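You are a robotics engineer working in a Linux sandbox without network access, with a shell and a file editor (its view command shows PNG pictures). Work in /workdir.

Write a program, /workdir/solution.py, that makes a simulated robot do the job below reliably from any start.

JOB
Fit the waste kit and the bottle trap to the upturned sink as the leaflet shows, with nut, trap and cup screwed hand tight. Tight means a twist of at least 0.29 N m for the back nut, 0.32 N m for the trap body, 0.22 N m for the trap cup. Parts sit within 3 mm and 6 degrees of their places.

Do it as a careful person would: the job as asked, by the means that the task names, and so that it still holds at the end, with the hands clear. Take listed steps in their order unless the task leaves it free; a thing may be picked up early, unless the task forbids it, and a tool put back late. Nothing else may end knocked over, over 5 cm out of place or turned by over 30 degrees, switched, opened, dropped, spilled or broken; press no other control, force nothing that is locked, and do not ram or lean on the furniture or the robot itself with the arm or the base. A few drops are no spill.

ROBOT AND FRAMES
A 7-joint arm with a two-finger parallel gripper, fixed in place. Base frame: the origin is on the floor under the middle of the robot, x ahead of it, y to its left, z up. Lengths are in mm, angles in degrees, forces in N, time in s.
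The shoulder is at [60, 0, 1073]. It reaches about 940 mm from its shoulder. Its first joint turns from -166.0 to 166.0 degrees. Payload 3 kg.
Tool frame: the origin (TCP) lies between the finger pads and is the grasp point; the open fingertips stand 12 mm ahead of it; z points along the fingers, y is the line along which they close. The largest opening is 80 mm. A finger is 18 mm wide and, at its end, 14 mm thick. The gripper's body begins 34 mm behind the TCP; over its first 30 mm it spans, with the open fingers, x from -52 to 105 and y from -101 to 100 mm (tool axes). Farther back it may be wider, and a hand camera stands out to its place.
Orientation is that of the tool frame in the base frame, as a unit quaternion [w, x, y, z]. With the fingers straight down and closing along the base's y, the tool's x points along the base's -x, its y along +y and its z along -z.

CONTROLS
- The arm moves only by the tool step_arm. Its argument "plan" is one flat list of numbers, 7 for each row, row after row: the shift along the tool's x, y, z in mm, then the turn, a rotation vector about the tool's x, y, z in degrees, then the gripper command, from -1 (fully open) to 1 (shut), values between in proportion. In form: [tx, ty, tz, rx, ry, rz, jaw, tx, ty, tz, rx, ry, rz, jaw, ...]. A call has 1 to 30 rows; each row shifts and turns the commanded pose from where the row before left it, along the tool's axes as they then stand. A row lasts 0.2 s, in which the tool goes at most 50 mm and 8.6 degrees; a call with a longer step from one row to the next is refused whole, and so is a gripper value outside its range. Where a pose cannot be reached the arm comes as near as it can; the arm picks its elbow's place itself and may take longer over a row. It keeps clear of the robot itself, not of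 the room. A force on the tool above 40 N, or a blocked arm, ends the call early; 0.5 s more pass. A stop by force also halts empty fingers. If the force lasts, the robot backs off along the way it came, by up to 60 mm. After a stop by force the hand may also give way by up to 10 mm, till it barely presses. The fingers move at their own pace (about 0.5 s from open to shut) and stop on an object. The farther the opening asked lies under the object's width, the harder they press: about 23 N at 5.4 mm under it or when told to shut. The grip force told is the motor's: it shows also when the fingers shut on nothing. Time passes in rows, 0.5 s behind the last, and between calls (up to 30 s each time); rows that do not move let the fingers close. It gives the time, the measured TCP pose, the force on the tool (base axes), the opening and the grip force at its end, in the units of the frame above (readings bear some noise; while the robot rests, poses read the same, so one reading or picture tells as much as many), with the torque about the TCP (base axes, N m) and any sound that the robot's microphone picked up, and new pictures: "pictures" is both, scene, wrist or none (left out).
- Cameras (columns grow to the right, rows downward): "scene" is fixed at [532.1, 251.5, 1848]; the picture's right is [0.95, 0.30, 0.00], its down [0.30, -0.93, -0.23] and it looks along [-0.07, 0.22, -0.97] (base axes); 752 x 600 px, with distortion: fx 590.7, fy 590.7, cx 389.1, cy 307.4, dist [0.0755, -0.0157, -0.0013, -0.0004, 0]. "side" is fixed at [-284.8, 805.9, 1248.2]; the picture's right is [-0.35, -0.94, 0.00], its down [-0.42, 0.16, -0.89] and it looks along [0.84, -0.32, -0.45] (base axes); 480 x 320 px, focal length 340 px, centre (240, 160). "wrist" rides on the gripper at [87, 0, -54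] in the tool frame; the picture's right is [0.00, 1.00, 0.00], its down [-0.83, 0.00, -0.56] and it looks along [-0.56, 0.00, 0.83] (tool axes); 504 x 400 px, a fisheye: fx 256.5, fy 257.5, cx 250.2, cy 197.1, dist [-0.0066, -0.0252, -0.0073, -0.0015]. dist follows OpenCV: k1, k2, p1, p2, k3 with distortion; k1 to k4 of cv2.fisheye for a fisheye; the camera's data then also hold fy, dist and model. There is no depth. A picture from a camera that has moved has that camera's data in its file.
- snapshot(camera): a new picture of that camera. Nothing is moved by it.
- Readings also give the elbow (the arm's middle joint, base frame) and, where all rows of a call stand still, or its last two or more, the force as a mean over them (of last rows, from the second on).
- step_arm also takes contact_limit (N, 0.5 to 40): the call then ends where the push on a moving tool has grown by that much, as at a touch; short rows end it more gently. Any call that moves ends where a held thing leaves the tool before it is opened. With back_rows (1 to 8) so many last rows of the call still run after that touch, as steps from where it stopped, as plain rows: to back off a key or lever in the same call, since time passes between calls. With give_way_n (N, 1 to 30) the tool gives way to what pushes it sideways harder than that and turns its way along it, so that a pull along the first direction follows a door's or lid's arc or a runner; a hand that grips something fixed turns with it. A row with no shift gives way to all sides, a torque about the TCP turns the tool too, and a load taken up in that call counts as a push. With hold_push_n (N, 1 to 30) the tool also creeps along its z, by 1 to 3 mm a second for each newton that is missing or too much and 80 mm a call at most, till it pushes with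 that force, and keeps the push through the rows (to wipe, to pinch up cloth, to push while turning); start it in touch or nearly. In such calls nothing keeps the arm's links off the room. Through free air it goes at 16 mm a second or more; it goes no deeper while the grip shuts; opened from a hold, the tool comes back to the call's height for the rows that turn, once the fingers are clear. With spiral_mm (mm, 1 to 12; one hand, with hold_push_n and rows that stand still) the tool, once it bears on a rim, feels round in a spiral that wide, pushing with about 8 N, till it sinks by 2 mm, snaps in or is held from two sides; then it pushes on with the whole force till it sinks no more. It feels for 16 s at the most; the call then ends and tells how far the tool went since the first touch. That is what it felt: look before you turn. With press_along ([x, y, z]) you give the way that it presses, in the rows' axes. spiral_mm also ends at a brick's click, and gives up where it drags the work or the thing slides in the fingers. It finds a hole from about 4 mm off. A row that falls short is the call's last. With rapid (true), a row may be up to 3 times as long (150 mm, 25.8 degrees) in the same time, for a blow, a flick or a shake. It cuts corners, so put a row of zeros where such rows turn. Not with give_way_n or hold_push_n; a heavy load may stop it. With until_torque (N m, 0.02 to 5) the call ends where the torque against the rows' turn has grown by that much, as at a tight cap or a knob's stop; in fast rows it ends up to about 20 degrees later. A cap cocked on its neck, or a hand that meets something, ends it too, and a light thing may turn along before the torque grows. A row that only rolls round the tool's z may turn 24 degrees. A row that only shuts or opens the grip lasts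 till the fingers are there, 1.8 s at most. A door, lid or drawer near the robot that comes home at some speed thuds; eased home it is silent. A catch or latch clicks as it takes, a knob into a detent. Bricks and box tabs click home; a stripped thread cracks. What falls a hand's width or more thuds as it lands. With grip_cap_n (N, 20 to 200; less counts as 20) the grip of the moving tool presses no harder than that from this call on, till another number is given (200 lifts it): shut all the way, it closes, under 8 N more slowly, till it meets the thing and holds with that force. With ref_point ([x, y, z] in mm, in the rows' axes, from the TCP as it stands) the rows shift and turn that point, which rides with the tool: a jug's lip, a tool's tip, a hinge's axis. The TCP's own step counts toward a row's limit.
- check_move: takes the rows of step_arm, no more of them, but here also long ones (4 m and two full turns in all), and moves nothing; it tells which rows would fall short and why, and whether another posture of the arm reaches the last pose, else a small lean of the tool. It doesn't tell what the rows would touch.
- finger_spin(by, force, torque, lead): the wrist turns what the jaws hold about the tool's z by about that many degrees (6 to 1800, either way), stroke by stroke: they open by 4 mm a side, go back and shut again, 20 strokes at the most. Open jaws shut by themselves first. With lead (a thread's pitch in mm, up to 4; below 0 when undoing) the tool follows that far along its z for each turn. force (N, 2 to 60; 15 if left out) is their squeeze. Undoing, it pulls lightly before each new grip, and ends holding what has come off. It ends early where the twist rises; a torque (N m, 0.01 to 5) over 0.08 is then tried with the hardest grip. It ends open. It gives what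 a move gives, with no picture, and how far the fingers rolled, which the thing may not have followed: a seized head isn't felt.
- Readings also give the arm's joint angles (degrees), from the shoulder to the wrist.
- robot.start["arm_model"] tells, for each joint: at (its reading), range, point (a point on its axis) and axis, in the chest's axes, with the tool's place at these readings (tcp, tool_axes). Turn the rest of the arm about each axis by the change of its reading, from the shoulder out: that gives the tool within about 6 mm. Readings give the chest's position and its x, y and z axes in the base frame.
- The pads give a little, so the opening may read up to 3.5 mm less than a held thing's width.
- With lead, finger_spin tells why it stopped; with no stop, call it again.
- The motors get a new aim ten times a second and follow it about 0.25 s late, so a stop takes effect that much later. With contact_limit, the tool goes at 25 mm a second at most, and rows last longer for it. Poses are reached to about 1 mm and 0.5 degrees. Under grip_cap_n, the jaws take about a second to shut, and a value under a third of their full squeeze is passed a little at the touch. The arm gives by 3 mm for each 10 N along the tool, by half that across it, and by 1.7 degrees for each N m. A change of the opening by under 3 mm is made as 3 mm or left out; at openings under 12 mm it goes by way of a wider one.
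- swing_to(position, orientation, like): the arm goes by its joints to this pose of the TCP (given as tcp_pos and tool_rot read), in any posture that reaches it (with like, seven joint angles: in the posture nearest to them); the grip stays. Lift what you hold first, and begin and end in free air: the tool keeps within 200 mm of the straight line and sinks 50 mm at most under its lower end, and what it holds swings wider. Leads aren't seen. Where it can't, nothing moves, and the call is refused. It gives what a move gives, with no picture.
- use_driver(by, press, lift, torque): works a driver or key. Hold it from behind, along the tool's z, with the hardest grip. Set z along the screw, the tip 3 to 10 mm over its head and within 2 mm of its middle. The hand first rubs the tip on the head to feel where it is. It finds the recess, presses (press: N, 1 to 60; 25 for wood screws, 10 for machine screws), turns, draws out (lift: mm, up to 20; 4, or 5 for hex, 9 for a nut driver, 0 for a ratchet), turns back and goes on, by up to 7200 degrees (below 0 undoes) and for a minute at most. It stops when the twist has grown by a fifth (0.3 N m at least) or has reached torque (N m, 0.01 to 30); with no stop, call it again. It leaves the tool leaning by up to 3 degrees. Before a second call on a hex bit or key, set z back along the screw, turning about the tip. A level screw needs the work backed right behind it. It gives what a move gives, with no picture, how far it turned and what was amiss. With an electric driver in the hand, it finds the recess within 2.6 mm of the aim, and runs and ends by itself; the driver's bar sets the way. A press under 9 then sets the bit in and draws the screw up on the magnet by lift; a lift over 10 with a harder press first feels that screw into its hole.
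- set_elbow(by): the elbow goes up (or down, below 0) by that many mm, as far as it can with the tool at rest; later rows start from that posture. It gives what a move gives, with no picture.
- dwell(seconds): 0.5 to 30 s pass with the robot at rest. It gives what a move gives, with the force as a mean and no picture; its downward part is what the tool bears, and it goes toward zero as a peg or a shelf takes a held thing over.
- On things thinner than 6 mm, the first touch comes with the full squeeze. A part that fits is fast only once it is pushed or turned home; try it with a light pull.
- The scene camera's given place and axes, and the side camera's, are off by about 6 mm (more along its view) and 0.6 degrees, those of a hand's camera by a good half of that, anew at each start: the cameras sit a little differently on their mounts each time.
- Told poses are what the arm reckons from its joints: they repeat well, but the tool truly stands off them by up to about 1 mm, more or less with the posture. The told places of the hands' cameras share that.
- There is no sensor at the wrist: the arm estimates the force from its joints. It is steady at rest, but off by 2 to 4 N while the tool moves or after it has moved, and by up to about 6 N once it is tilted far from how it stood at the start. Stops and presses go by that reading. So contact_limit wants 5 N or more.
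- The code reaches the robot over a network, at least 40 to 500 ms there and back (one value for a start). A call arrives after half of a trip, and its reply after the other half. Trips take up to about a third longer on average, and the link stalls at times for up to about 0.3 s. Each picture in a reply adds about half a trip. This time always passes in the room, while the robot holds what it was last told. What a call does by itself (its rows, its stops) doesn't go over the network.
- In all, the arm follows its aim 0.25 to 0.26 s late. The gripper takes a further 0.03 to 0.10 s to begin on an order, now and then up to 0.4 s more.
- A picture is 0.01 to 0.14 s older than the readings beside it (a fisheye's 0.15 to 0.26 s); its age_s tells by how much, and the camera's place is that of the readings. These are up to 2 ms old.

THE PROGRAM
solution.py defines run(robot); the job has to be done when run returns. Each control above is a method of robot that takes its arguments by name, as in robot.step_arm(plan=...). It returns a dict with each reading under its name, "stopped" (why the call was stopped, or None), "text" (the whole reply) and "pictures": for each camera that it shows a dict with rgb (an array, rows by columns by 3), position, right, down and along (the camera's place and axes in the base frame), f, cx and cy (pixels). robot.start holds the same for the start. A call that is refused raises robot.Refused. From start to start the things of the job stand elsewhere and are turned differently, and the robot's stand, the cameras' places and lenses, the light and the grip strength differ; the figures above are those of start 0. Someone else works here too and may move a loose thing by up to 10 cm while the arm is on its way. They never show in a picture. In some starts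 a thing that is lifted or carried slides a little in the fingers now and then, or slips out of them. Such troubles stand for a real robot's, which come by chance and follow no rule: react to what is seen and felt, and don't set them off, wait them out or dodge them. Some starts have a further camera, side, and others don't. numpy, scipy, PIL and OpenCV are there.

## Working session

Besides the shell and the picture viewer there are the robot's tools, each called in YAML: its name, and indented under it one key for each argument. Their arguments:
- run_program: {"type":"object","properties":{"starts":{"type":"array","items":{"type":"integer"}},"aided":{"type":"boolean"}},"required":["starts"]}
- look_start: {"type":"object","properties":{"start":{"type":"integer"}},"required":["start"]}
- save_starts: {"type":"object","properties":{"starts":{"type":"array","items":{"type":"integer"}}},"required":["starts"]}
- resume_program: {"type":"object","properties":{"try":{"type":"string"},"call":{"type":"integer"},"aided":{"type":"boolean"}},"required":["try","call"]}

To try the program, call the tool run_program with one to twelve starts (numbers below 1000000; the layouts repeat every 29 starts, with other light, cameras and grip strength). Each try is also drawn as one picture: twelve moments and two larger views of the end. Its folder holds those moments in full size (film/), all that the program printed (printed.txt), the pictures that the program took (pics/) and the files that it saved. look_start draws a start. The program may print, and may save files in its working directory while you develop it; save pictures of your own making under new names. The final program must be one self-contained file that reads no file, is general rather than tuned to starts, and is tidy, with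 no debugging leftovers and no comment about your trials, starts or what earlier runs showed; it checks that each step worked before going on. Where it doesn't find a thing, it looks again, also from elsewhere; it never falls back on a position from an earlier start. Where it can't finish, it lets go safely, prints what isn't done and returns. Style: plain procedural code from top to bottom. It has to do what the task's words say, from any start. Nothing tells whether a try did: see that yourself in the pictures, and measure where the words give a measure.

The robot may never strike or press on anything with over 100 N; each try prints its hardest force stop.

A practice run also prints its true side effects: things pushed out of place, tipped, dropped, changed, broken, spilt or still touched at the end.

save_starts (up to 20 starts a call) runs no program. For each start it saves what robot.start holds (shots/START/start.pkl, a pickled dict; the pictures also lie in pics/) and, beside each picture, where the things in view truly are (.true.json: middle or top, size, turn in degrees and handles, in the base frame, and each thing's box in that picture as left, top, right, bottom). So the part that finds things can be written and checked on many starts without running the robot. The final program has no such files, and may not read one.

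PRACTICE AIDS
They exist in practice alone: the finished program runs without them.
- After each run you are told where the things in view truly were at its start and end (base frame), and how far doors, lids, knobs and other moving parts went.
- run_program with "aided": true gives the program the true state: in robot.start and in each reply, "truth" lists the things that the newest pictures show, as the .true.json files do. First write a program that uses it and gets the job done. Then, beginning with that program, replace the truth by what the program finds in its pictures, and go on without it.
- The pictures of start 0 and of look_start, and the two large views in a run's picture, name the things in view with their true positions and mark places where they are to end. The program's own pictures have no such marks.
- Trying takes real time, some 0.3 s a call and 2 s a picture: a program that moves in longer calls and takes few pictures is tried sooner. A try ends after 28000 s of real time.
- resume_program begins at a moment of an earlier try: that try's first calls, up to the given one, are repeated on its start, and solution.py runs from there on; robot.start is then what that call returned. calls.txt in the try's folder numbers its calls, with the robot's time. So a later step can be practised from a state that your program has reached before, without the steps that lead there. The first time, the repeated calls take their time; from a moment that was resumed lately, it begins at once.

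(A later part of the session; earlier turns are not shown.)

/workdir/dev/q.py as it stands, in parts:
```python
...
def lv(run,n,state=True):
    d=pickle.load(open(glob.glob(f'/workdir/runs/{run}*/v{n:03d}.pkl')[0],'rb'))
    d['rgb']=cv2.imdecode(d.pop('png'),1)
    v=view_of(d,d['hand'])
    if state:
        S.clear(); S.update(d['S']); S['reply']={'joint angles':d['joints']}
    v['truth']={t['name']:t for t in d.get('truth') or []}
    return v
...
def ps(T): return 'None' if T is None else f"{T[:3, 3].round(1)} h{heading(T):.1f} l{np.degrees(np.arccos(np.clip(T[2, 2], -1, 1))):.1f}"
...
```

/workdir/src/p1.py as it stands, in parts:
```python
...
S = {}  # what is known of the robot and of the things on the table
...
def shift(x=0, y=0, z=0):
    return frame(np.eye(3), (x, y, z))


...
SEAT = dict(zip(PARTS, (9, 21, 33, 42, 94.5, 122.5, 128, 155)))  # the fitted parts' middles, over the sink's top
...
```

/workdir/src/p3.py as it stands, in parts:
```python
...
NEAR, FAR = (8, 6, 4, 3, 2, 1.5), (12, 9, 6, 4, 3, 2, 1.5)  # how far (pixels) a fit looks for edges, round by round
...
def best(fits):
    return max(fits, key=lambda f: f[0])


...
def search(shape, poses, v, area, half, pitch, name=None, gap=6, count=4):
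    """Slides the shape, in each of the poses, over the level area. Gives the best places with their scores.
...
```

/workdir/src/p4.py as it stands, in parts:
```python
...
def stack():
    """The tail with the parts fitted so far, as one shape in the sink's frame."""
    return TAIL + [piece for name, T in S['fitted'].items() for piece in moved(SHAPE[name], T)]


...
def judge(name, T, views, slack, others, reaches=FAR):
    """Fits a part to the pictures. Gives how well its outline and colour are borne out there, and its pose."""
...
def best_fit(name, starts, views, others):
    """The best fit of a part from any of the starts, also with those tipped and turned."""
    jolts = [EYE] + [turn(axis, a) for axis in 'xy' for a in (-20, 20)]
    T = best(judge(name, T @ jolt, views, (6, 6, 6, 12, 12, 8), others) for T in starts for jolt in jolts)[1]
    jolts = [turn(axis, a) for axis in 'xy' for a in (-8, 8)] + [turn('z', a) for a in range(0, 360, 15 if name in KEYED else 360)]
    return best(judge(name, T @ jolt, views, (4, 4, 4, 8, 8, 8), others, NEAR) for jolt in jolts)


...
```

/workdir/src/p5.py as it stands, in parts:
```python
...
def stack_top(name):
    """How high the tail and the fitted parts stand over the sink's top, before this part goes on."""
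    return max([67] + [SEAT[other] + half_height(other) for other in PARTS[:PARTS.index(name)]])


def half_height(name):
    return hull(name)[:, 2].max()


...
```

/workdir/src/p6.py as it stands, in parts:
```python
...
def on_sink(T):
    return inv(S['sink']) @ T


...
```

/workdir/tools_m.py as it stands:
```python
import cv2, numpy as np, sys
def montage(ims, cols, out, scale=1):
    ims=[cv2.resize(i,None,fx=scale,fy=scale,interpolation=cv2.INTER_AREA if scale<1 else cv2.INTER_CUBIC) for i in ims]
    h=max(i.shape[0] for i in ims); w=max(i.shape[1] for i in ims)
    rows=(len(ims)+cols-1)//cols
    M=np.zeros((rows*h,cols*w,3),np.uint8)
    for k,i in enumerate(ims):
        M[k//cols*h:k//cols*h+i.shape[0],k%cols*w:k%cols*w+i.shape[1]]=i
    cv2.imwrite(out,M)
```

```bash
cd /workdir && for s in 122 126 128; do echo == $s; grep -A24 "INJECT overflow" runs/027_start$s/log.txt | cut -c1-175 | grep -v "find_stack" | head -17; done; grep -h "INJECT \(rubber\|slip\|cup\)" -A6 runs/027*/log.txt | grep "INJECT\|inspect" | cut -c1-150; grep -h "TWIST\|PULL" runs/027*/log.txt
```

```text
== 122
== 126
   290 c129   INJECT overflow collar turn 9
   296 c132   creep left 0.0 part [-0.6  0.4 32.2] h9.3 l0.1 v37
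   297 c133   let_go [-0.   0.5 37.4] F[0.3, 1.3, 0.9] v37
   298 c134   rise [-0.3  0.4 97.3] v37
   315 c141   inspect overflow collar q0.78 [-0.1 -0.  28.6] h8.8 l6.2 TRUE [438.0, 499.0, 883.0] y-36.0 t5 v40
   327 c144     creep left 0.0  v40
   327 c144    come_down ('overflow collar', 37, np.float64(-36.69981224097294), 80) left 0.0 [ 0.3  0.1 37.8] h8.8 l179.9 v40
   331 c147    check_grip s0.72 w60.2 [-2.3  0.1 10.2] h0.1 l175.3 err [-1.2  0.3 -2.1] y-36.0 t5 v41
   347 c153      creep left 4.4 part [-400.  -151.9  -91.5] h0.4 l0.1 v41
   349 c155      let_go [-397.  -152.1  -80.3] F[-0.1, 0.3, 0.0] v41
   350 c156     put_down [ 39.5 683.1 821. ] h-45.5 l175.3 v41
   350 c156    recover  v41
   350 c156   mend overflow collar v41
   372 c163   inspect overflow collar q0.44 [-3.5  0.4 11.6] h49.4 l28.3 TRUE [49.0, 673.0, 762.0] y-45.0 t0 v44
   390 c170     creep left 0.0  v44
   390 c170    come_down ('overflow collar', 37, np.float64(3.779746980485639), 80) left 0.0 [ 0.1 -0.8 37.1] h49.4 l179.8 v44
   394 c173    !! check_grip : RuntimeError the overflow collar is not in the fingers q 0.44 w 46.5 v45
== 128
   332 c152   INJECT overflow collar turn 9
   339 c158   creep left 24.0 part [-0.7  0.1 55. ] h8.7 l0.1 v42
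   346 c159      STOP stopped in row 10: it sank and bears again, or is held from two sides; [387.5 404.5 885.8] F [-0.4, -0.5, -0.2]
   346 c159   press (9,) {'spiral_mm': 3} part [-1.2 -0.3 27.7] h8.0 l0.8 F[-0.4, -0.5, -0.2] w60.5 ['the tool went since the first touch: [-0.6, -0.4, -3.2]'] v42
   347 c160   let_go [-0.7 -0.3 34. ] F[0.0, -0.9, 0.7] v42
   348 c161   rise [-0.9  0.2 97.1] v42
   365 c169   inspect overflow collar q0.54 [ 0.2  0.1 29.1] h8.4 l5.6 TRUE [403.0, 393.0, 883.0] y-37.0 t5 v45
   380 c175     creep left 0.0  v45
   380 c175    come_down ('overflow collar', 37, np.float64(-36.48502463772462), 80) left 0.0 [ 0.3 -0.6 37.3] h8.2 l179.6 v45
   383 c177      STOP stopped in row 4: the held thing left the tool; the commanded pose is  [388.1 402.4 913.7] F [-3.7, -2.8, 3.7]
   383 c177   !! mend overflow collar: RuntimeError stopped in row 4: the held thing left the tool; the commanded pose is now the measured one q 0.54 w 41.0 v45
   390 c179       STOP stopped in row 17: the held thing left the tool; the commanded pose is [315.  624.7 944.2] F [-1.4, -0.6, 1.8]
   390 c179    !! travel : RuntimeError stopped in row 17: the held thing left the tool; the commanded pose is now the measured one q 0.54 w 0.0 v45
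   390 c179   !! recover : RuntimeError stopped in row 17: the held thing left the tool; the commanded pose is now the measured one q 0.54 w 0.0 v45
   391 c180    let_go [-208.   105.    92.4] F[-1.1, -1.1, 1.4] v45
   392 c181   recover  v45
   433 c196   !! inspect overflow collar: RuntimeError the sink is not to be found q 0.88 w 71.0 v50
   176 c68    INJECT rubber seal [-2.1 -1.6]
   203 c83    inspect rubber seal q0.62 [-0.9 -0.1 42.8] h-0.6 l22.5 TRUE [459.0, 475.0, 895.0] y13.0 t21 v28
   183 c67    INJECT rubber seal [-3.  -1.4]
   210 c82    inspect rubber seal q0.63 [-0.9 -0.3 43.2] h-1.1 l22.0 TRUE [459.0, 475.0, 895.0] y12.0 t22 v28
   171 c65    INJECT rubber seal [-1.8 -2.1]
   194 c77    inspect rubber seal q0.66 [-1.3  0.  42.3] h0.1 l21.4 TRUE [494.0, 581.0, 894.0] y11.0 t21 v28
   320 c142   INJECT slip washer [1.6 2.7]
   342 c154   inspect slip washer q0.78 [ 0.1  0.2 41.4] h-1.9 l18.2 TRUE [495.0, 580.0, 894.0] y16.0 t16 v45
   186 c72    INJECT rubber seal [1.3 2.1]
   212 c87    inspect rubber seal q0.76 [-0.1  1.2 42.2] h0.7 l21.6 TRUE [425.0, 510.0, 894.0] y10.0 t21 v30
   206 c76    INJECT rubber seal [ 0.  -4.1]
   228 c88    inspect rubber seal q0.64 [-0.7 -2.  56. ] h-1.8 l26.8 TRUE [387.0, 543.0, 908.0] y17.0 t27 v32
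   370 c159   INJECT slip washer [-1.4 -1.8]
   393 c172   inspect slip washer q0.69 [-0.1  0.6 32.7] h-0.0 l0.5 TRUE [389.0, 546.0, 885.0] y-163.0 t0 v49
   187 c74    INJECT rubber seal [3.4 2. ]
   211 c87    inspect rubber seal q0.37 [-0.3 -1.2 52.2] h-3.4 l32.3 TRUE [392.0, 403.0, 908.0] y-163.0 t29 v32
   592 c228  TWIST back nut -0.11 -0.9:0.20:-151 -1.9:0.46:-151 -2.7:0.62:-151 -3.4:0.80:-151 -4.2:0.42:-152 -4.9:0.64:-152 -5.7:0.75:-152
  1277 c399  TWIST trap body 0.13 0.0:0.55:-41 -1.1:0.51:-42 -2.3:0.44:-42 -3.2:0.44:-42 -4.5:0.27:-42 -5.6:0.25:-42 -6.7:0.23:-42
  1359 c444  PULL 1011.2:0.9:975 1012.2:-0.6:976 1013.6:-0.8:978 1014.5:-1.1:979
   588 c222  TWIST back nut -0.31 -1.1:0.35:30 -2.0:-0.04:30 -2.8:0.82:30 -3.8:-0.09:29 -4.9:-0.24:28 -5.7:0.38:28 -6.9:1.13:27
```

```bash
cd /workdir && grep -A75 "INJECT trap body" runs/027_start125/log.txt | cut -c1-200 | grep -v "find_stack\|rise\|let_go" | head -62; echo; grep -A45 "INJECT trap body" runs/027_start127/log.txt | cut -c1-170 | grep "INJ\|inspect\|spin\|!!"
```

```text
   685 c270   INJECT trap body turn -12
   692 c276   creep left 6.5 part [ -0.5  -0.6 101.5] h-12.0 l0.4 v71
   734 c277   spin ('trap body', 800, 0.38) False ['fingers rolled: 800.0'] [  0.    0.3 141.8] w67.3 j[57. 37. -6. 77.  4. 67. 99.] v71
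   769 c278   spin ('trap body', 800, 0.38) True ['fingers rolled: 274.0'] [ -0.3   0.2 139.9] w67.7 j[ 41.  38.  17.  77. -11.  67. -15.] v71
   780 c279   spin ('trap body', 60, 0.54) True ['fingers rolled: 1.0'] [ -0.3   0.1 139.8] w67.0 j[ 42.  37.  15.  77. -10.  67.  -7.] v71
   798 c288   inspect trap body q0.59 [-0.1  0.1 94.8] h-11.7 l0.2 TRUE [505.0, 566.0, 946.0] y-57.0 t0 v74
   814 c294     creep left 0.0  v74
   814 c294    come_down ('trap body', np.float64(140.34199622234223), np.float64(33.324241219060134), 80) left 0.0 [ -0.1   0.6 140.6] h-101.8 l179.8 v74
   880 c295    spin ('trap body', -800, 0.7) False ['fingers rolled: -800.0'] [ -0.3  -0.9 146. ] w67.7 j[ 38.  37.  20.  77. -13.  68. -54.] v74
   954 c296       STOP it has come off its thread and is still held [ 494.5  577.9 1008.8] F [-0.1, -1.6, -3.2]
   954 c296    spin ('trap body', -800, 0.7) True ['fingers rolled: -774.0'] [  0.6  -2.5 156.8] w52.5 j[  31.   39.   31.   76.  -21.   70. -105.] v74
   957 c299    check_grip s0.55 w52.5 [ 0.8 -0.1 50.2] h-0.2 l179.4 err [ 17.  -18.4   0.9] y98.0 t0 v75
   973 c306      creep left 6.5 part [-382.2 -153.   -56.1] h0.4 l0.1 v75
   977 c309     put_down [117.6 741.9 897.1] h-44.8 l179.4 v75
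   977 c309    recover  v75
   977 c309   mend trap body v75
   998 c317   inspect trap body q0.18 None TRUE [126.0, 756.0, 795.0] y64.0 t0 v78
  1042 c328   locate trap body q0.67 [164.4 769.4 795.8] h61.0 l0.0 err [-1.1 -0.2  0.8] y61.0 t0 v83
  1063 c334   locate dip tube q0.89 [700.7 348.  789.4] h-44.8 l0.0 err [-0.3  1.   0.4] y4.0 t0 v85
  1073 c338   locate cup seal q0.77 [614.7 333.2 761.6] h-44.8 l0.0 err [-0.3  1.2 -0.4] y-45.0 t0 v87
  1082 c342   locate trap cup q0.75 [746.5 187.  772.9] h-44.5 l17.5 err [ 0.5  1.  -0.1] y-126.0 t18 v89
  1082 c342   plan trap body tilt0 lean0 m25 room77.3 z46 v89
  1101 c348    creep left 0.0  v90
  1107 c354    check_grip s0.75 w53.3 [ 0.  -0.1 46.4] h-89.9 l179.5 err [-1.9 -0.5 -0. ] y61.0 t0 v91
  1116 c357   check_grip s0.73 w53.3 [-0.3 -1.1 46.3] h-90.0 l179.3 err [-0.2  0.5 -0.8] y-44.0 t0 v92
  1120 c359   check_grip s0.75 w53.3 [-0.5 -0.6 46.3] h-89.9 l179.3 err [-1.   1.4 -0.7] y-44.0 t0 v93
  1128 c365   creep left 5.9 part [ -0.2   0.  100.9] h-0.2 l0.2 v93
  1179 c366   spin ('trap body', 800, 0.38) False ['fingers rolled: 800.0'] [ -1.1  -0.4 141.3] w67.3 j[56. 36. -4. 79.  3. 66. 85.] v93
  1214 c367   spin ('trap body', 800, 0.38) True ['fingers rolled: 291.0'] [ -0.6  -0.5 139. ] w67.7 j[ 39.  37.  19.  79. -12.  66. -30.] v93
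  1226 c368   spin ('trap body', 60, 0.54) True ['fingers rolled: 1.0'] [ -0.7  -0.7 139. ] w66.6 j[ 40.  37.  18.  79. -12.  66. -24.] v93
  1244 c377   inspect trap body q0.61 [-0.1  0.1 95. ] h1.8 l0.2 TRUE [508.0, 567.0, 947.0] y-41.0 t0 v96
  1244 c377  install === trap body DONE cpu 94 v96
  1259 c383   creep left 0.0  v96
  1259 c383  come_down ('trap body', np.float64(140.0), np.float64(46.857430804118806), 80) left 0.0 [ -0.    0.2 139.7] h-89.8 l179.9 v96
  1277 c399  TWIST trap body 0.13 0.0:0.55:-41 -1.1:0.51:-42 -2.3:0.44:-42 -3.2:0.44:-42 -4.5:0.27:-42 -5.6:0.25:-42 -6.7:0.23:-42
  1279 c401   plan dip tube tilt0 lean0 m45 room34.2 z36 v103
  1292 c406    creep left 0.0  v104
  1298 c412    check_grip s0.76 w32.2 [ 0.5  0.1 35.9] h-149.9 l179.5 err [-0.5  1.  -0.2] y4.0 t0 v105
  1306 c414   check_grip s0.93 w32.2 [ 1.   0.2 36.4] h-149.9 l179.7 err [-1.4  0.1 -0.1] y125.0 t0 v106
  1308 c416   check_grip s0.88 w32.2 [ 1.   0.  36.2] h-149.9 l179.6 err [-0.7  0.5  0.4] y126.0 t0 v107
  1315 c419   creep left 5.9 part [ -0.    0.  136.4] h120.0 l0.3 v107
  1318 c420   press (24,) {} part [  0.    0.6 121.3] h120.1 l0.6 F[-6.8, -6.9, 23.3] w32.2 [] v107
  1337 c430   inspect dip tube q0.6 [  0.6   0.1 122.6] h-0.0 l0.6 TRUE [497.0, 578.0, 975.0] y125.0 t0 v110
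  1337 c430  install === dip tube DONE cpu 97 v110
  1348 c434   creep left 0.0  v110
  1348 c434  come_down ('dip tube', np.float64(158.5), np.float64(46.89837364091184), 50) left 0.0 [ -0.2   0.5 158.3] h-90.2 l179.8 v110
  1359 c444  PULL 1011.2:0.9:975 1012.2:-0.6:976 1013.6:-0.8:978 1014.5:-1.1:979
  1362 c445  press (24,) {} part [ -0.5   0.3 121.7] h59.7 l0.7 F[-4.9, -8.3, 22.9] w31.8 [] v114
  1364 c447   plan cup seal tilt0 lean0 m55 room4.6 z7 v114
  1375 c450       STOP stopped in row 5: the force on the tool passed its limit at 44 N (the  [638.2 312.7 834.2] F [-2.4, -1.8, 2.6]
  1375 c450    !! travel : RuntimeError stopped in row 5: the force on the tool passed its limit at 44 N (the readings are from after the stop); the commanded pose is now the measured one q 0.6 w 32.2
  1375 c450   !! take cup seal: RuntimeError stopped in row 5: the force on the tool passed its limit at 44 N (the readings are from after the stop); the commanded pose is now the measured one q 0.6 w
  1376 c451   recover  v114
  1396 c458   inspect cup seal q0.0 None TRUE [616.0, 332.0, 762.0] y-45.0 t0 v117
  1478 c488   locate cup seal q0.12 None  v129
  1582 c527   locate trap cup q0.49 [511.8 857.9 782.5] h-127.6 l92.3 err [-235.2  671.9    9.5] y-126.0 t17 v145
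  1585 c528   recover  v145
  1646 c551    calibrate False [565.5 602.6 852. ] h124.0 l0.0 [ 0.   0.4  4.2  0.   0.  -0.1] v153
  1718 c567    calibrate True [565.3 602.5 852. ] h-54.8 l0.0 [ 1.1  0.5  4.6  0.1 -0.2  0.3] v158
  1758 c573   inspect cup seal q0.02 None TRUE [616.0, 333.0, 762.0] y-45.0 t0 v161

   742 c285   INJECT trap body turn 5
   798 c289   spin ('trap body', 800, 0.38) False ['fingers rolled: 800.0'] [  0.1  -0.6 142.6] w67.3 j[ 51.  19.   8. 104.  -4.  56.  92.] v77
   832 c290   spin ('trap body', 800, 0.38) True ['fingers rolled: 269.0'] [ -0.2  -0.6 142.4] w68.2 j[ 33.  22.  28. 104. -13.  58. -38.] v77
   844 c291   spin ('trap body', 60, 0.54) True ['fingers rolled: 17.0'] [ -0.2  -0.6 142.1] w67.5 j[ 36.  21.  26. 104. -11.  58. -21.] v77
   864 c301   inspect trap body q0.64 [-0.3  0.1 94.5] h9.2 l0.1 TRUE [401.0, 534.0, 947.0] y-37.0 t0 v80
   885 c309    spin ('trap body', np.float64(9.189596872800161), 0.63) False ['fingers rolled: 9.0'] [ -0.1   0.4 140.5] w67.8 j[ 40.  21.  21. 104.  -9.  57.  21.] v80
   904 c319   inspect trap body q0.66 [-0.2  0.2 94.6] h9.6 l0.2 TRUE [401.0, 534.0, 947.0] y-37.0 t0 v83
   922 c324    spin ('trap body', np.float64(9.640186969925525), 0.63) False ['fingers rolled: 10.0'] [  0.    0.5 140.6] w67.8 j[ 40.  20.  21. 104.  -9.  56.  21.] v83
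   941 c334   inspect trap body q0.62 [-0.3 -0.  94.8] h9.5 l0.3 TRUE [401.0, 534.0, 947.0] y-37.0 t0 v86
   961 c342    spin ('trap body', np.float64(9.523300171382662), 0.63) False ['fingers rolled: 10.0'] [ -0.2  -0.  140.8] w67.8 j[ 40.  21.  21. 104.  -9.  57.  21.] v86
   980 c352   inspect trap body q0.63 [-0.1  0.  94.8] h9.6 l0.2 TRUE [401.0, 534.0, 947.0] y-37.0 t0 v89
  1000 c360    spin ('trap body', np.float64(9.550655348557893), 0.63) False ['fingers rolled: 10.0'] [ -0.6  -0.3 141.1] w67.8 j[ 40.  21.  21. 104.  -8.  57.  21.] v89
  1019 c370   inspect trap body q0.65 [-0.2  0.  94.9] h9.3 l0.2 TRUE [401.0, 534.0, 947.0] y-37.0 t0 v92
  1036 c375    spin ('trap body', np.float64(9.299047082704114), 0.63) False ['fingers rolled: 9.0'] [ -0.    0.5 140.4] w67.8 j[ 40.  21.  21. 104.  -9.  57.  21.] v92
  1055 c385   inspect trap body q0.66 [-0.2  0.  94.6] h9.4 l0.2 TRUE [401.0, 534.0, 947.0] y-37.0 t0 v95
  1076 c393    spin ('trap body', np.float64(9.37402273812513), 0.63) False ['fingers rolled: 9.0'] [  0.1  -0.2 140.8] w68.0 j[ 40.  20.  21. 104.  -9.  57.  21.] v95
```

View /workdir/runs/027_start125/film.png

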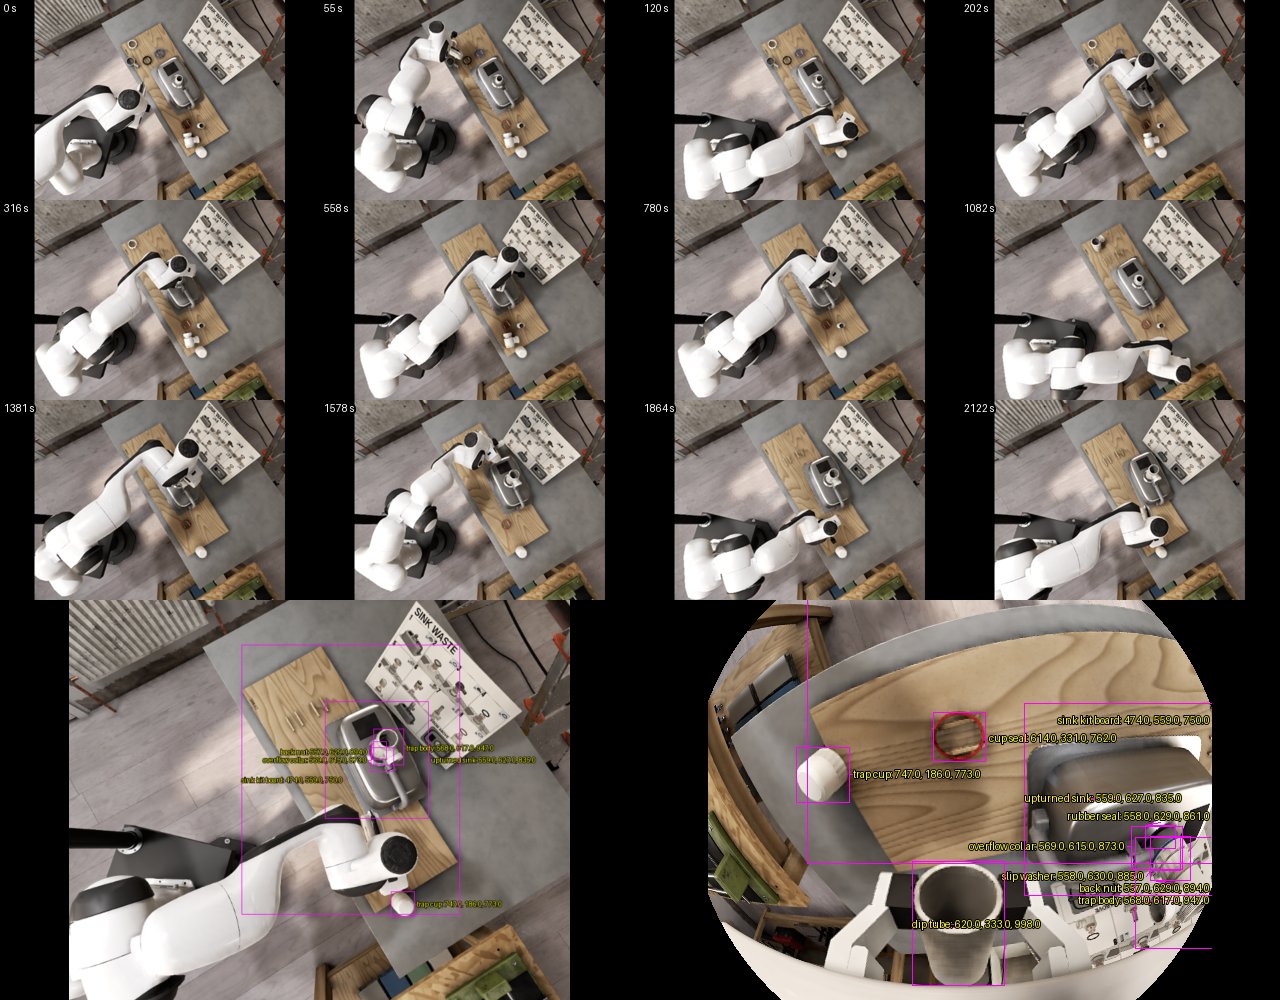

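```bash
cd /workdir
cat > tmp/a.py <<'E'
exec(open('dev/q.py').read())
import re
for run in sorted(glob.glob('runs/02[1257]_*')):
    for l in open(run+'/log.txt'):
        m=re.search(r'inspect (overflow collar) q(\S+) .*TRUE \[.*, (.*)\] .* v(\d+)',l)
        if not m: continue
        name,n=m[1],int(m[4])
        if float(m[3])>850 and float(m[2])>0.62: continue
        views=[lv(run[5:],k) for k in (n-2,n-1,n)]
        seat=S['sink']@shift(z=SEAT[name]); others=[(stack(),S['sink'])]
        starts = [S['sink'] @ shift(z=z) for z in np.arange(SEAT[name], stack_top(name) + half_height(name) + 3, 5)]
        fs=[judge(name, T, views, (2, 2, 3, 3, 3, 3), others, NEAR) for T in starts]
        q,T=best(fs); q2,T2=best_fit(name,starts[::2],views,others)
        print(run[5:],m[2],m[3],f'{q:.2f}',ps(on_sink(T)),f'| {q2:.2f}',ps(on_sink(T2)))
E
OMP_NUM_THREADS=1 python tmp/a.py; for p in "rubber seal" "overflow collar" "slip washer" "back nut" "trap body" "dip tube" "cup seal" "trap cup"; do echo $p $(grep -h -B1 "install === $p" runs/02[1257]*/log.txt | grep -o "inspect.* q0\.[0-9]*" | grep -o "0\.[0-9]*" | sort -n | head -5); done
```

```text
021_start91 0.56 873.0 0.57 [ 0.6  0.6 20.7] h0.7 l1.9 | 0.56 [ 0.6  0.6 20.7] h0.7 l2.3
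022_start109 0.62 873.0 0.63 [ 0.8  0.1 21.4] h1.3 l1.2 | 0.62 [ 0.8  0.2 21.2] h1.2 l0.9
022_start116 0.49 873.0 0.49 [-0.1  0.8 21. ] h-0.7 l1.7 | 0.49 [-0.3  0.8 21. ] h-0.7 l2.3
022_start120 0.62 873.0 0.62 [ 1.  -0.7 21.4] h1.3 l1.3 | 0.62 [ 1.  -0.9 21.4] h1.5 l2.2
022_start99 0.45 873.0 0.44 [ 0.8  0.7 20.4] h0.9 l0.7 | 0.44 [ 0.8  0.7 20.4] h1.0 l1.0
025_start116 0.5 873.0 0.52 [-1.5 -0.3 20.5] h-0.3 l0.7 | 0.53 [-1.6 -0.3 20.4] h-0.4 l0.9
025_start120 0.61 873.0 0.59 [-1.6 -0.6 21. ] h0.3 l1.0 | 0.61 [-1.7 -0.8 21.6] h0.5 l1.9
025_start121 0.62 873.0 0.62 [ 0.8  0.9 22.1] h0.7 l1.6 | 0.62 [ 1.   1.  21.6] h0.8 l1.9
027_start122 0.4 762.0 0.31 [-0.1 -0.2 19. ] h-1.1 l3.9 | 0.40 [ 0.6  1.7 18.2] h55.1 l24.5
027_start123 0.43 762.0 0.32 [ 0.  -0.4 17.9] h0.1 l3.1 | 0.43 [-2.  -3.4 11. ] h-5.0 l37.7
027_start126 0.44 762.0 0.33 [-0.3 -0.  18.1] h0.2 l3.8 | 0.43 [-3.3  0.4 11.6] h51.6 l27.9
027_start128 0.54 883.0 0.41 [ 1.  -0.3 29.7] h-1.6 l4.4 | 0.54 [ 1.1 -0.2 29.1] h8.4 l5.5
rubber seal 0.61 0.66 0.68 0.68 0.7
overflow collar 0.45 0.49 0.5 0.56 0.61
slip washer 0.57 0.59 0.62 0.64 0.67
back nut 0.47 0.53 0.54 0.56 0.56
trap body 0.5 0.5 0.53 0.55 0.58
dip tube 0.43 0.54 0.56 0.59 0.6
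cup seal 0.63 0.63 0.67 0.67 0.67
trap cup 0.54 0.6 0.6 0.6 0.61
```

```bash
cd /workdir && cat mk.sh && wc -l src/* && cat src/p1* src/p2*
```

```text
#!/bin/sh
cd /workdir
cat src/p1.py src/p2.py src/p3.py src/p4.py src/p5.py src/p6.py > solution.py
[ "$1" = final ] || cat dev/hooks.py >> solution.py
[ -n "$2" ] && cat $2 >> solution.py
python -m pyflakes solution.py 2>/dev/null | grep -v redefinition; python -c "compile(open('solution.py').read(),'s','exec')"; wc -l solution.py
  122 src/p1.py
  203 src/p2.py
  274 src/p3.py
  177 src/p4.py
  118 src/p5.py
  399 src/p6.py
 1293 total
"""Fits the waste kit and the bottle trap to the upturned sink, in the leaflet's order.

Lengths are in mm and angles in degrees. A pose is a 4 x 4 frame in the base frame. The parts are
found by drawing their known outlines onto the edges in the pictures.
"""
import cv2
import numpy as np
from numpy.linalg import inv, norm
from scipy.spatial.transform import Rotation as Rot

S = {}  # what is known of the robot and of the things on the table


# ---------------------------------------------------------------- frames

def unit(v):
    return np.asarray(v, float) / (norm(v, axis=-1, keepdims=True) + 1e-12)


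def frame(R, p):
    T = np.zeros(np.shape(R)[:-2] + (4, 4))
    T[..., :3, :3], T[..., :3, 3], T[..., 3, 3] = R, p, 1
    return T


def shift(x=0, y=0, z=0):
    return frame(np.eye(3), (x, y, z))


def turn(axis, angle):
    return frame(Rot.from_euler(axis, angle, degrees=True).as_matrix(), 0)


def nudge(d):
    """The frame of a shift d[:3] and a turn d[3:]."""
    return frame(Rot.from_rotvec(np.radians(d[3:])).as_matrix(), d[:3])


def shifted(T, d):
    """The pose T shifted by d[:3] and turned about its own middle by d[3:], along the base's axes."""
    return frame(nudge(d)[:3, :3] @ T[:3, :3], T[:3, 3] + d[:3])


def apply(T, P):
    return P @ np.swapaxes(T[..., :3, :3], -1, -2) + (T[:3, 3] if T.ndim == 2 else T[..., None, :3, 3])


def apart(A, B):
    """The distance and the angle between two poses."""
    return norm(A[:3, 3] - B[:3, 3]), np.degrees(Rot.from_matrix(A[:3, :3].T @ B[:3, :3]).magnitude())


def heading(T):
    return np.degrees(np.arctan2(T[..., 1, 0], T[..., 0, 0]))


def lean(T):
    """How far the z axis is off the vertical, up or down."""
    return np.degrees(np.arccos(np.minimum(np.abs(T[..., 2, 2]), 1)))


def wrap(angle):
    return (angle + 180) % 360 - 180


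EYE = np.eye(4)
DOWN = turn('x', 180)


# ---------------------------------------------------------------- the things

def ring(inner, outer, height):
    return EYE, [(inner, -height / 2), (outer, -height / 2), (outer, height / 2), (inner, height / 2), (inner, -height / 2)]


def branch(z, profile):
    return shift(z=z) @ turn('y', 90), profile


def rectangle(x0, x1, y0, y1, z=0, corner=0):
    """The four sides as wires, each short of the corners by so much."""
    return ([(None, [(x0 + corner, y, z), (x1 - corner, y, z)]) for y in (y0, y1)]
            + [(None, [(x, y0 + corner, z), (x, y1 - corner, z)]) for x in (x0, x1)])


def moved(shape, T):
    return [(None, apply(T, np.array(data, float))) if F is None else (T @ F, data) for F, data in shape]


SEAL, COLLAR, WASHER, NUT, BODY, TUBE, CUP_SEAL, CUP = PARTS = (
    'rubber seal', 'overflow collar', 'slip washer', 'back nut', 'trap body', 'dip tube', 'cup seal', 'trap cup')

# A shape is a list of turned pieces (the frame of the axis, a profile of radii and heights) and wires (None, two ends).
TAIL = [(EYE, [(43.6, 0), (35.6, 7), (23.4, 7), (23.4, 50.8), (19.8, 50.8), (19.8, 67), (16.6, 67), (16.6, 0)])]
PAD = rectangle(-125, -60, -40, 40)
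SINK = TAIL + PAD + rectangle(-185, 185, -114, 114, -98, 25)
PLANK = rectangle(-440, 440, -160, 160)
SHEET = rectangle(-210, 210, 0, 297)
SHAPE = {
    SEAL: [ring(24.4, 30.2, 3.6)],
    COLLAR: [ring(24.4, 30.4, 20), branch(0, [(10, 29), (10, 65), (0, 65)])],
    WASHER: [ring(24.2, 30.3, 3.8)],
    NUT: [ring(24, 30.7, 14)],
    BODY: [(EYE, [(20.5, -43.5), (26.9, -43.5), (26.9, -25.7), (21, -25.7), (21, -15.5), (28.9, -10.8), (28.9, 27.8),
                  (30.8, 27.8), (30.8, 31.7), (26, 31.7), (26, 43.5), (23.8, 43.5), (20.5, -43.5)]),
           branch(8.1, [(18.5, 24), (18.5, 45.6), (22.1, 45.6), (22.1, 61.5), (17.6, 61.5), (17.6, 24)])],
    TUBE: [ring(14, 16.4, 75)],
    CUP_SEAL: [ring(27.6, 30.5, 3.2)],
    CUP: [(EYE, [(27, -25), (31.2, -25), (30, 18.5), (23, 25), (0, 25)])],
}

# A colour is three ranges: red over green, green over blue and brightness, as logarithms taken against the board's wood.
COLOUR = dict.fromkeys(PARTS, ((-0.19, -0.02), (-0.27, -0.07), (-0.3, 1)))
COLOUR[SEAL] = (-0.2, 0.12), (-0.3, 0.12), (-3, -0.8)
COLOUR[COLLAR] = (-0.2, -0.04), (-0.3, -0.12), (-0.9, 0.05)
COLOUR[WASHER] = (-0.8, -0.2), (-1.2, -0.33), (-1.5, 0.1)
COLOUR[CUP_SEAL] = (0.2, 1.5), (-0.2, 0.4), (-2, -0.3)
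TABLE, BOARD, SINK_TOP = 740, 752, 852  # heights over the floor
SEAT = dict(zip(PARTS, (9, 21, 33, 42, 94.5, 122.5, 128, 155)))  # the fitted parts' middles, over the sink's top
RINGS = SEAL, WASHER, CUP_SEAL
KEYED = COLLAR, BODY  # their branches must point to the overflow pipe, along the sink's x
RAILS = {SEAL: (-250, -60), WASHER: (-250, 40), CUP_SEAL: (260, -60)}  # on the board


# ---------------------------------------------------------------- reach and clearance

def learn_arm(start):
    model, chest, axes = start['arm_model'], np.array(start['chest position']), np.array(start['chest axes'])
    S['zero'], S['range'] = np.array(model['at']), np.array(model['range']).T
    S['axes'], S['points'] = unit(np.array(model['axis']) @ axes), np.array(model['point']) @ axes + chest
    S['flange'] = frame(Rot.from_matrix((np.array(model['tool_axes']) @ axes).T).as_matrix(), model['tcp'] @ axes + chest)


def forward(Q):
    """The tool's poses, the joints' axes and the joints' points in the postures Q."""
    R, t = np.tile(np.eye(3), (len(Q), 1, 1)), np.zeros((len(Q), 3))
    axes, points = [], []
    for axis, point, angle in zip(S['axes'], S['points'], np.radians(Q - S['zero']).T):
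        axes.append(R @ axis)
        points.append(R @ point + t)
        K = np.cross(np.eye(3), axis)
        R = R @ (np.eye(3) + np.sin(angle)[:, None, None] * K + (1 - np.cos(angle))[:, None, None] * (K @ K))
        t = points[-1] - R @ point
    return frame(R, t) @ S['flange'], np.stack(axes, 1), np.stack(points, 1)


def postures(T):
    """Elbow-up postures for the tool poses T, and by how many degrees each stays inside the useful joint ranges."""
    goal, along = T[:, :3, 3], T[:, :3, 2]
    wrist = goal - 200 * along - S['points'][0]
    Q = np.tile([0.0, 35, 0, 95, 0, 65, 0], (len(T), 1))
    Q[:, 0] = np.degrees(np.arctan2(wrist[:, 1], wrist[:, 0]))
    ease = np.array([1, 1, 0.3, 1, 1, 1])
    for _ in range(22):
        F, axes, points = forward(Q)
        miss = np.c_[goal - F[:, :3, 3], 300 * (along - F[:, :3, 2])]
        J = np.concatenate([np.cross(axes, F[:, None, :3, 3] - points), 300 * np.cross(axes, F[:, None, :3, 2])], 2)
        J = J[:, :6] * ease[:, None]
        step = np.degrees(np.linalg.solve(J @ J.swapaxes(1, 2) + 200 * np.eye(6), J @ miss[..., None])[..., 0]) * ease
        Q[:, :6] += step / np.maximum(1, np.abs(step).max(1, keepdims=True) / 20)
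    roll = np.degrees(np.arctan2((T[:, :3, 0] * F[:, :3, 1]).sum(1), (T[:, :3, 0] * F[:, :3, 0]).sum(1)))
    low, high = S['range'] + [[0, 0, 0, 30, 0, 0, 10], [0, 0, 0, -10, 0, -4, -10]]
    middle = (low[6] + high[6]) / 2
    Q[:, 6] = wrap(roll - middle) + middle
    return Q, np.where(norm(miss, axis=1) < 2, np.minimum(Q - low, high - Q).min(1), -99)


def pieces(name, T):
    """A part's pieces as solids: pose, half sizes and corner radius."""
    for F, profile in SHAPE[name]:
        r, z = np.array(profile).T
        yield T @ F @ shift(z=(z.max() + z.min()) / 2), (r.max(), r.max(), np.ptp(z) / 2), r.max()


def fixtures():
    """The table, the board with its rails, the sink with its pipe, and the leaflet, as solids."""
    board, sink, leaflet = S['board'], S['sink'], S['leaflet']
    rails = [(board @ shift(u, v + side, 4), (33, 3, 4), 0) for u, v in RAILS.values() for side in (-17, 17)]
    return [(board @ shift(0, 200, -62), (800, 420, 50), 0),
            (board @ shift(z=-6), (440, 160, 6), 0),
            (sink @ shift(z=-99), (186, 114, 2), 10),
            (sink @ shift(z=-50), (163, 91, 50), 35),
            (sink @ shift(z=33), (24, 24, 34), 24),
            (sink @ shift(110, 0, 16), (80, 17, 17), 0),
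            (sink @ shift(178, 0, -30), (15, 13, 55), 0),
            (leaflet @ shift(0, 150, -60), (215, 150, 62), 0), *rails]


def solids(skip=None):
    """All that the arm and its load must keep clear of."""
    return S['fixtures'] + [solid for name, T in S['at'].items() if name != skip for solid in pieces(name, T)]


def gaps(P, things):
    """How far each of the points is from the nearest of the solids."""
    best = np.full(P.shape[:-1], np.inf)
    for T, half, r in things:
        q = np.abs((P - T[:3, 3]) @ T[:3, :3]) - half
        x, y, z = q[..., 0] + r, q[..., 1] + r, q[..., 2]
        side = np.hypot(np.maximum(x, 0), np.maximum(y, 0)) + np.minimum(np.maximum(x, y), 0) - r
        best = np.minimum(best, np.hypot(np.maximum(side, 0), np.maximum(z, 0)) + np.minimum(np.maximum(side, z), 0))
    return best


def hand_balls(opening):
    """Balls (x, y, z, radius) in the tool frame that cover the fingers, the hand and its camera, with their margins."""
    half = opening / 2
    balls = [(x, s * (half + y), z, r) for s in (1, -1) for x in (-9, 0, 9)
             for y, z, r in ((0, 12, 0), (14, 12, 0), (0, 0, 0), (15, -2, 1), (19, -14, 3), (24, -28, 4))]
    balls += [(x, y, z, 5) for y in np.linspace(-101, 101, 11) for x, z in ((-24, -34), (0, -34), (24, -34), (-32, -75), (32, -75))]
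    balls += [(x, y, z, 6) for y in (-25, 25) for x, z in ((-50, -45), (62, -38), (102, -40), (105, -85))]
    balls += [(0, y, -105, 42) for y in (-65, 65)] + [(0, 0, z, 66) for z in (-135, -200, -250)] + [(70, 0, -110, 40)]
    return np.array(balls, float)


def hull(name):
    """Points on a part's rims, in its own frame."""
    return np.vstack([apply(F, circle(r, z, 12)[0]) for F, profile in SHAPE[name] for r, z in dict.fromkeys(profile)])


def clearance(T, Q, opening, things, tips=1):
    """The least gap between the arm and the solids, for each of the tool poses T with its posture.

    The gaps at the fingers' ends count tips times.
    """
    balls, points = hand_balls(opening), forward(Q)[2]
    forearm = np.stack([points[:, 4] + k * (points[:, 3] - points[:, 4]) for k in (0, 0.25, 0.5, 1)], 1)
    room = gaps(np.concatenate([apply(T, balls[:, :3]), forearm], 1), things) - np.r_[balls[:, 3], 85, 90, 85, 85]
    return (room * np.r_[np.where(balls[:, 2] > -5, tips, 1), 1, 1, 1, 1]).min(1)


# ---------------------------------------------------------------- moving

SHORT = 'the arm fell short'


def note(reply):
    w, x, y, z = reply['tool_rot']
    S['reply'], S['opening'] = reply, reply['gripper_width']
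    S['tool'] = frame(Rot.from_quat([x, y, z, w]).as_matrix(), reply['tcp_pos'])
    return reply


def step(rows, **options):
    plan = [float(x) for row in rows for x in (*row, S['jaw'])]
    return note(S['robot'].step_arm(plan=plan, **options))


def jaws(opening):
    S['jaw'] = 1 - opening / 40
    step([np.zeros(6)])


def follow(poses, mm=30, degrees=7, **options):
    """Moves the tool in straight lines through the poses. Tells why it stopped on the way, or None."""
    rows, ends, A = [], [], S['tool']
    for B in poses:
        D = inv(A) @ B
        d = np.r_[D[:3, 3], np.degrees(Rot.from_matrix(D[:3, :3]).as_rotvec())]
        n = int(max(norm(d[:3]) / mm, norm(d[3:]) / degrees)) + 1
        for i in range(n):
            rows.append(np.r_[d[:3] @ nudge(d * i / n)[:3, :3], d[3:]] / n)
            ends.append(A @ nudge(d * (i + 1) / n))
        A = B
    for i in range(0, len(rows), 30):
        if step(rows[i:i + 30], **options)['stopped']:
            return S['reply']['stopped']
        distance, angle = apart(S['tool'], ends[:i + 30][-1])
        if distance > 6 or angle > 4:
            return SHORT
    return None


def move(*poses, **options):
    why = follow(poses, **options)
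    if why:
        raise RuntimeError(why)


def settle(T):
    """Takes out the last millimetre of a move in free air."""
    for _ in range(3):
        distance, angle = apart(S['tool'], T)
        if distance > 0.45 or angle > 0.5:
            move(T, mm=10)


def raised(T, height):
    """The pose T brought up to that height, and drawn in a little where the arm is stretched."""
    up = max(0, height - T[2, 3])
    out = (T[:3, 3] - S['points'][0]) * [1, 1, 0]
    return shifted(T, np.r_[[0, 0, up] - unit(out) * np.clip(norm(out) - 740, 0, 0.3 * up), 0, 0, 0])


def route(goal):
    """The lowest way to a pose that clears all things: up, across by the joints, and down."""
    name, now = S['held'], np.array(S['reply']['joint angles'])
    for height in range(int(min(S['tool'][2, 3], goal[2, 3])), 1300, 25):
        ends = np.array([raised(S['tool'], height), raised(goal, height)])
        a, b = postures(ends)[0]
        a[6] = now[6] + wrap(a[6] - now[6])
        distance, angle = apart(*ends)
        Q = np.linspace(a, b, int(max(distance / 20, np.abs(b - a).max() / 6)) + 2)
        way = forward(Q)[0]
        way[[0, -1]] = ends
        hop = distance < 60 and angle < 25
        things = solids(name) + ([] if hop else [(shift(z=BOARD), (2000, 2000, 85), 0)])  # loose parts may stand anywhere
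        room = clearance(way, Q, S['opening'], things)
        if name:
            room = np.minimum(room, gaps(apply(way @ S['grip'], hull(name)), things).min(1))
        if room.min() > 18 or (hop and room.min() > min(room[0], room[-1]) - 2 > 3):
            break
    last = np.linspace(way[-1], goal, int(apart(way[-1], goal)[0] / 15) + 2)
    return [*way, *last[1:]]


def travel(goal):
    """Goes to a pose in free air, and keeps the elbow up."""
    why = follow(route(goal))
    if why == SHORT or abs(S['reply']['joint angles'][2]) > 20 > lean(goal) and not why:
        note(S['robot'].set_elbow(by=100))
    if why == SHORT:
        why = follow(route(goal))
    if why:
        raise RuntimeError(why)
```

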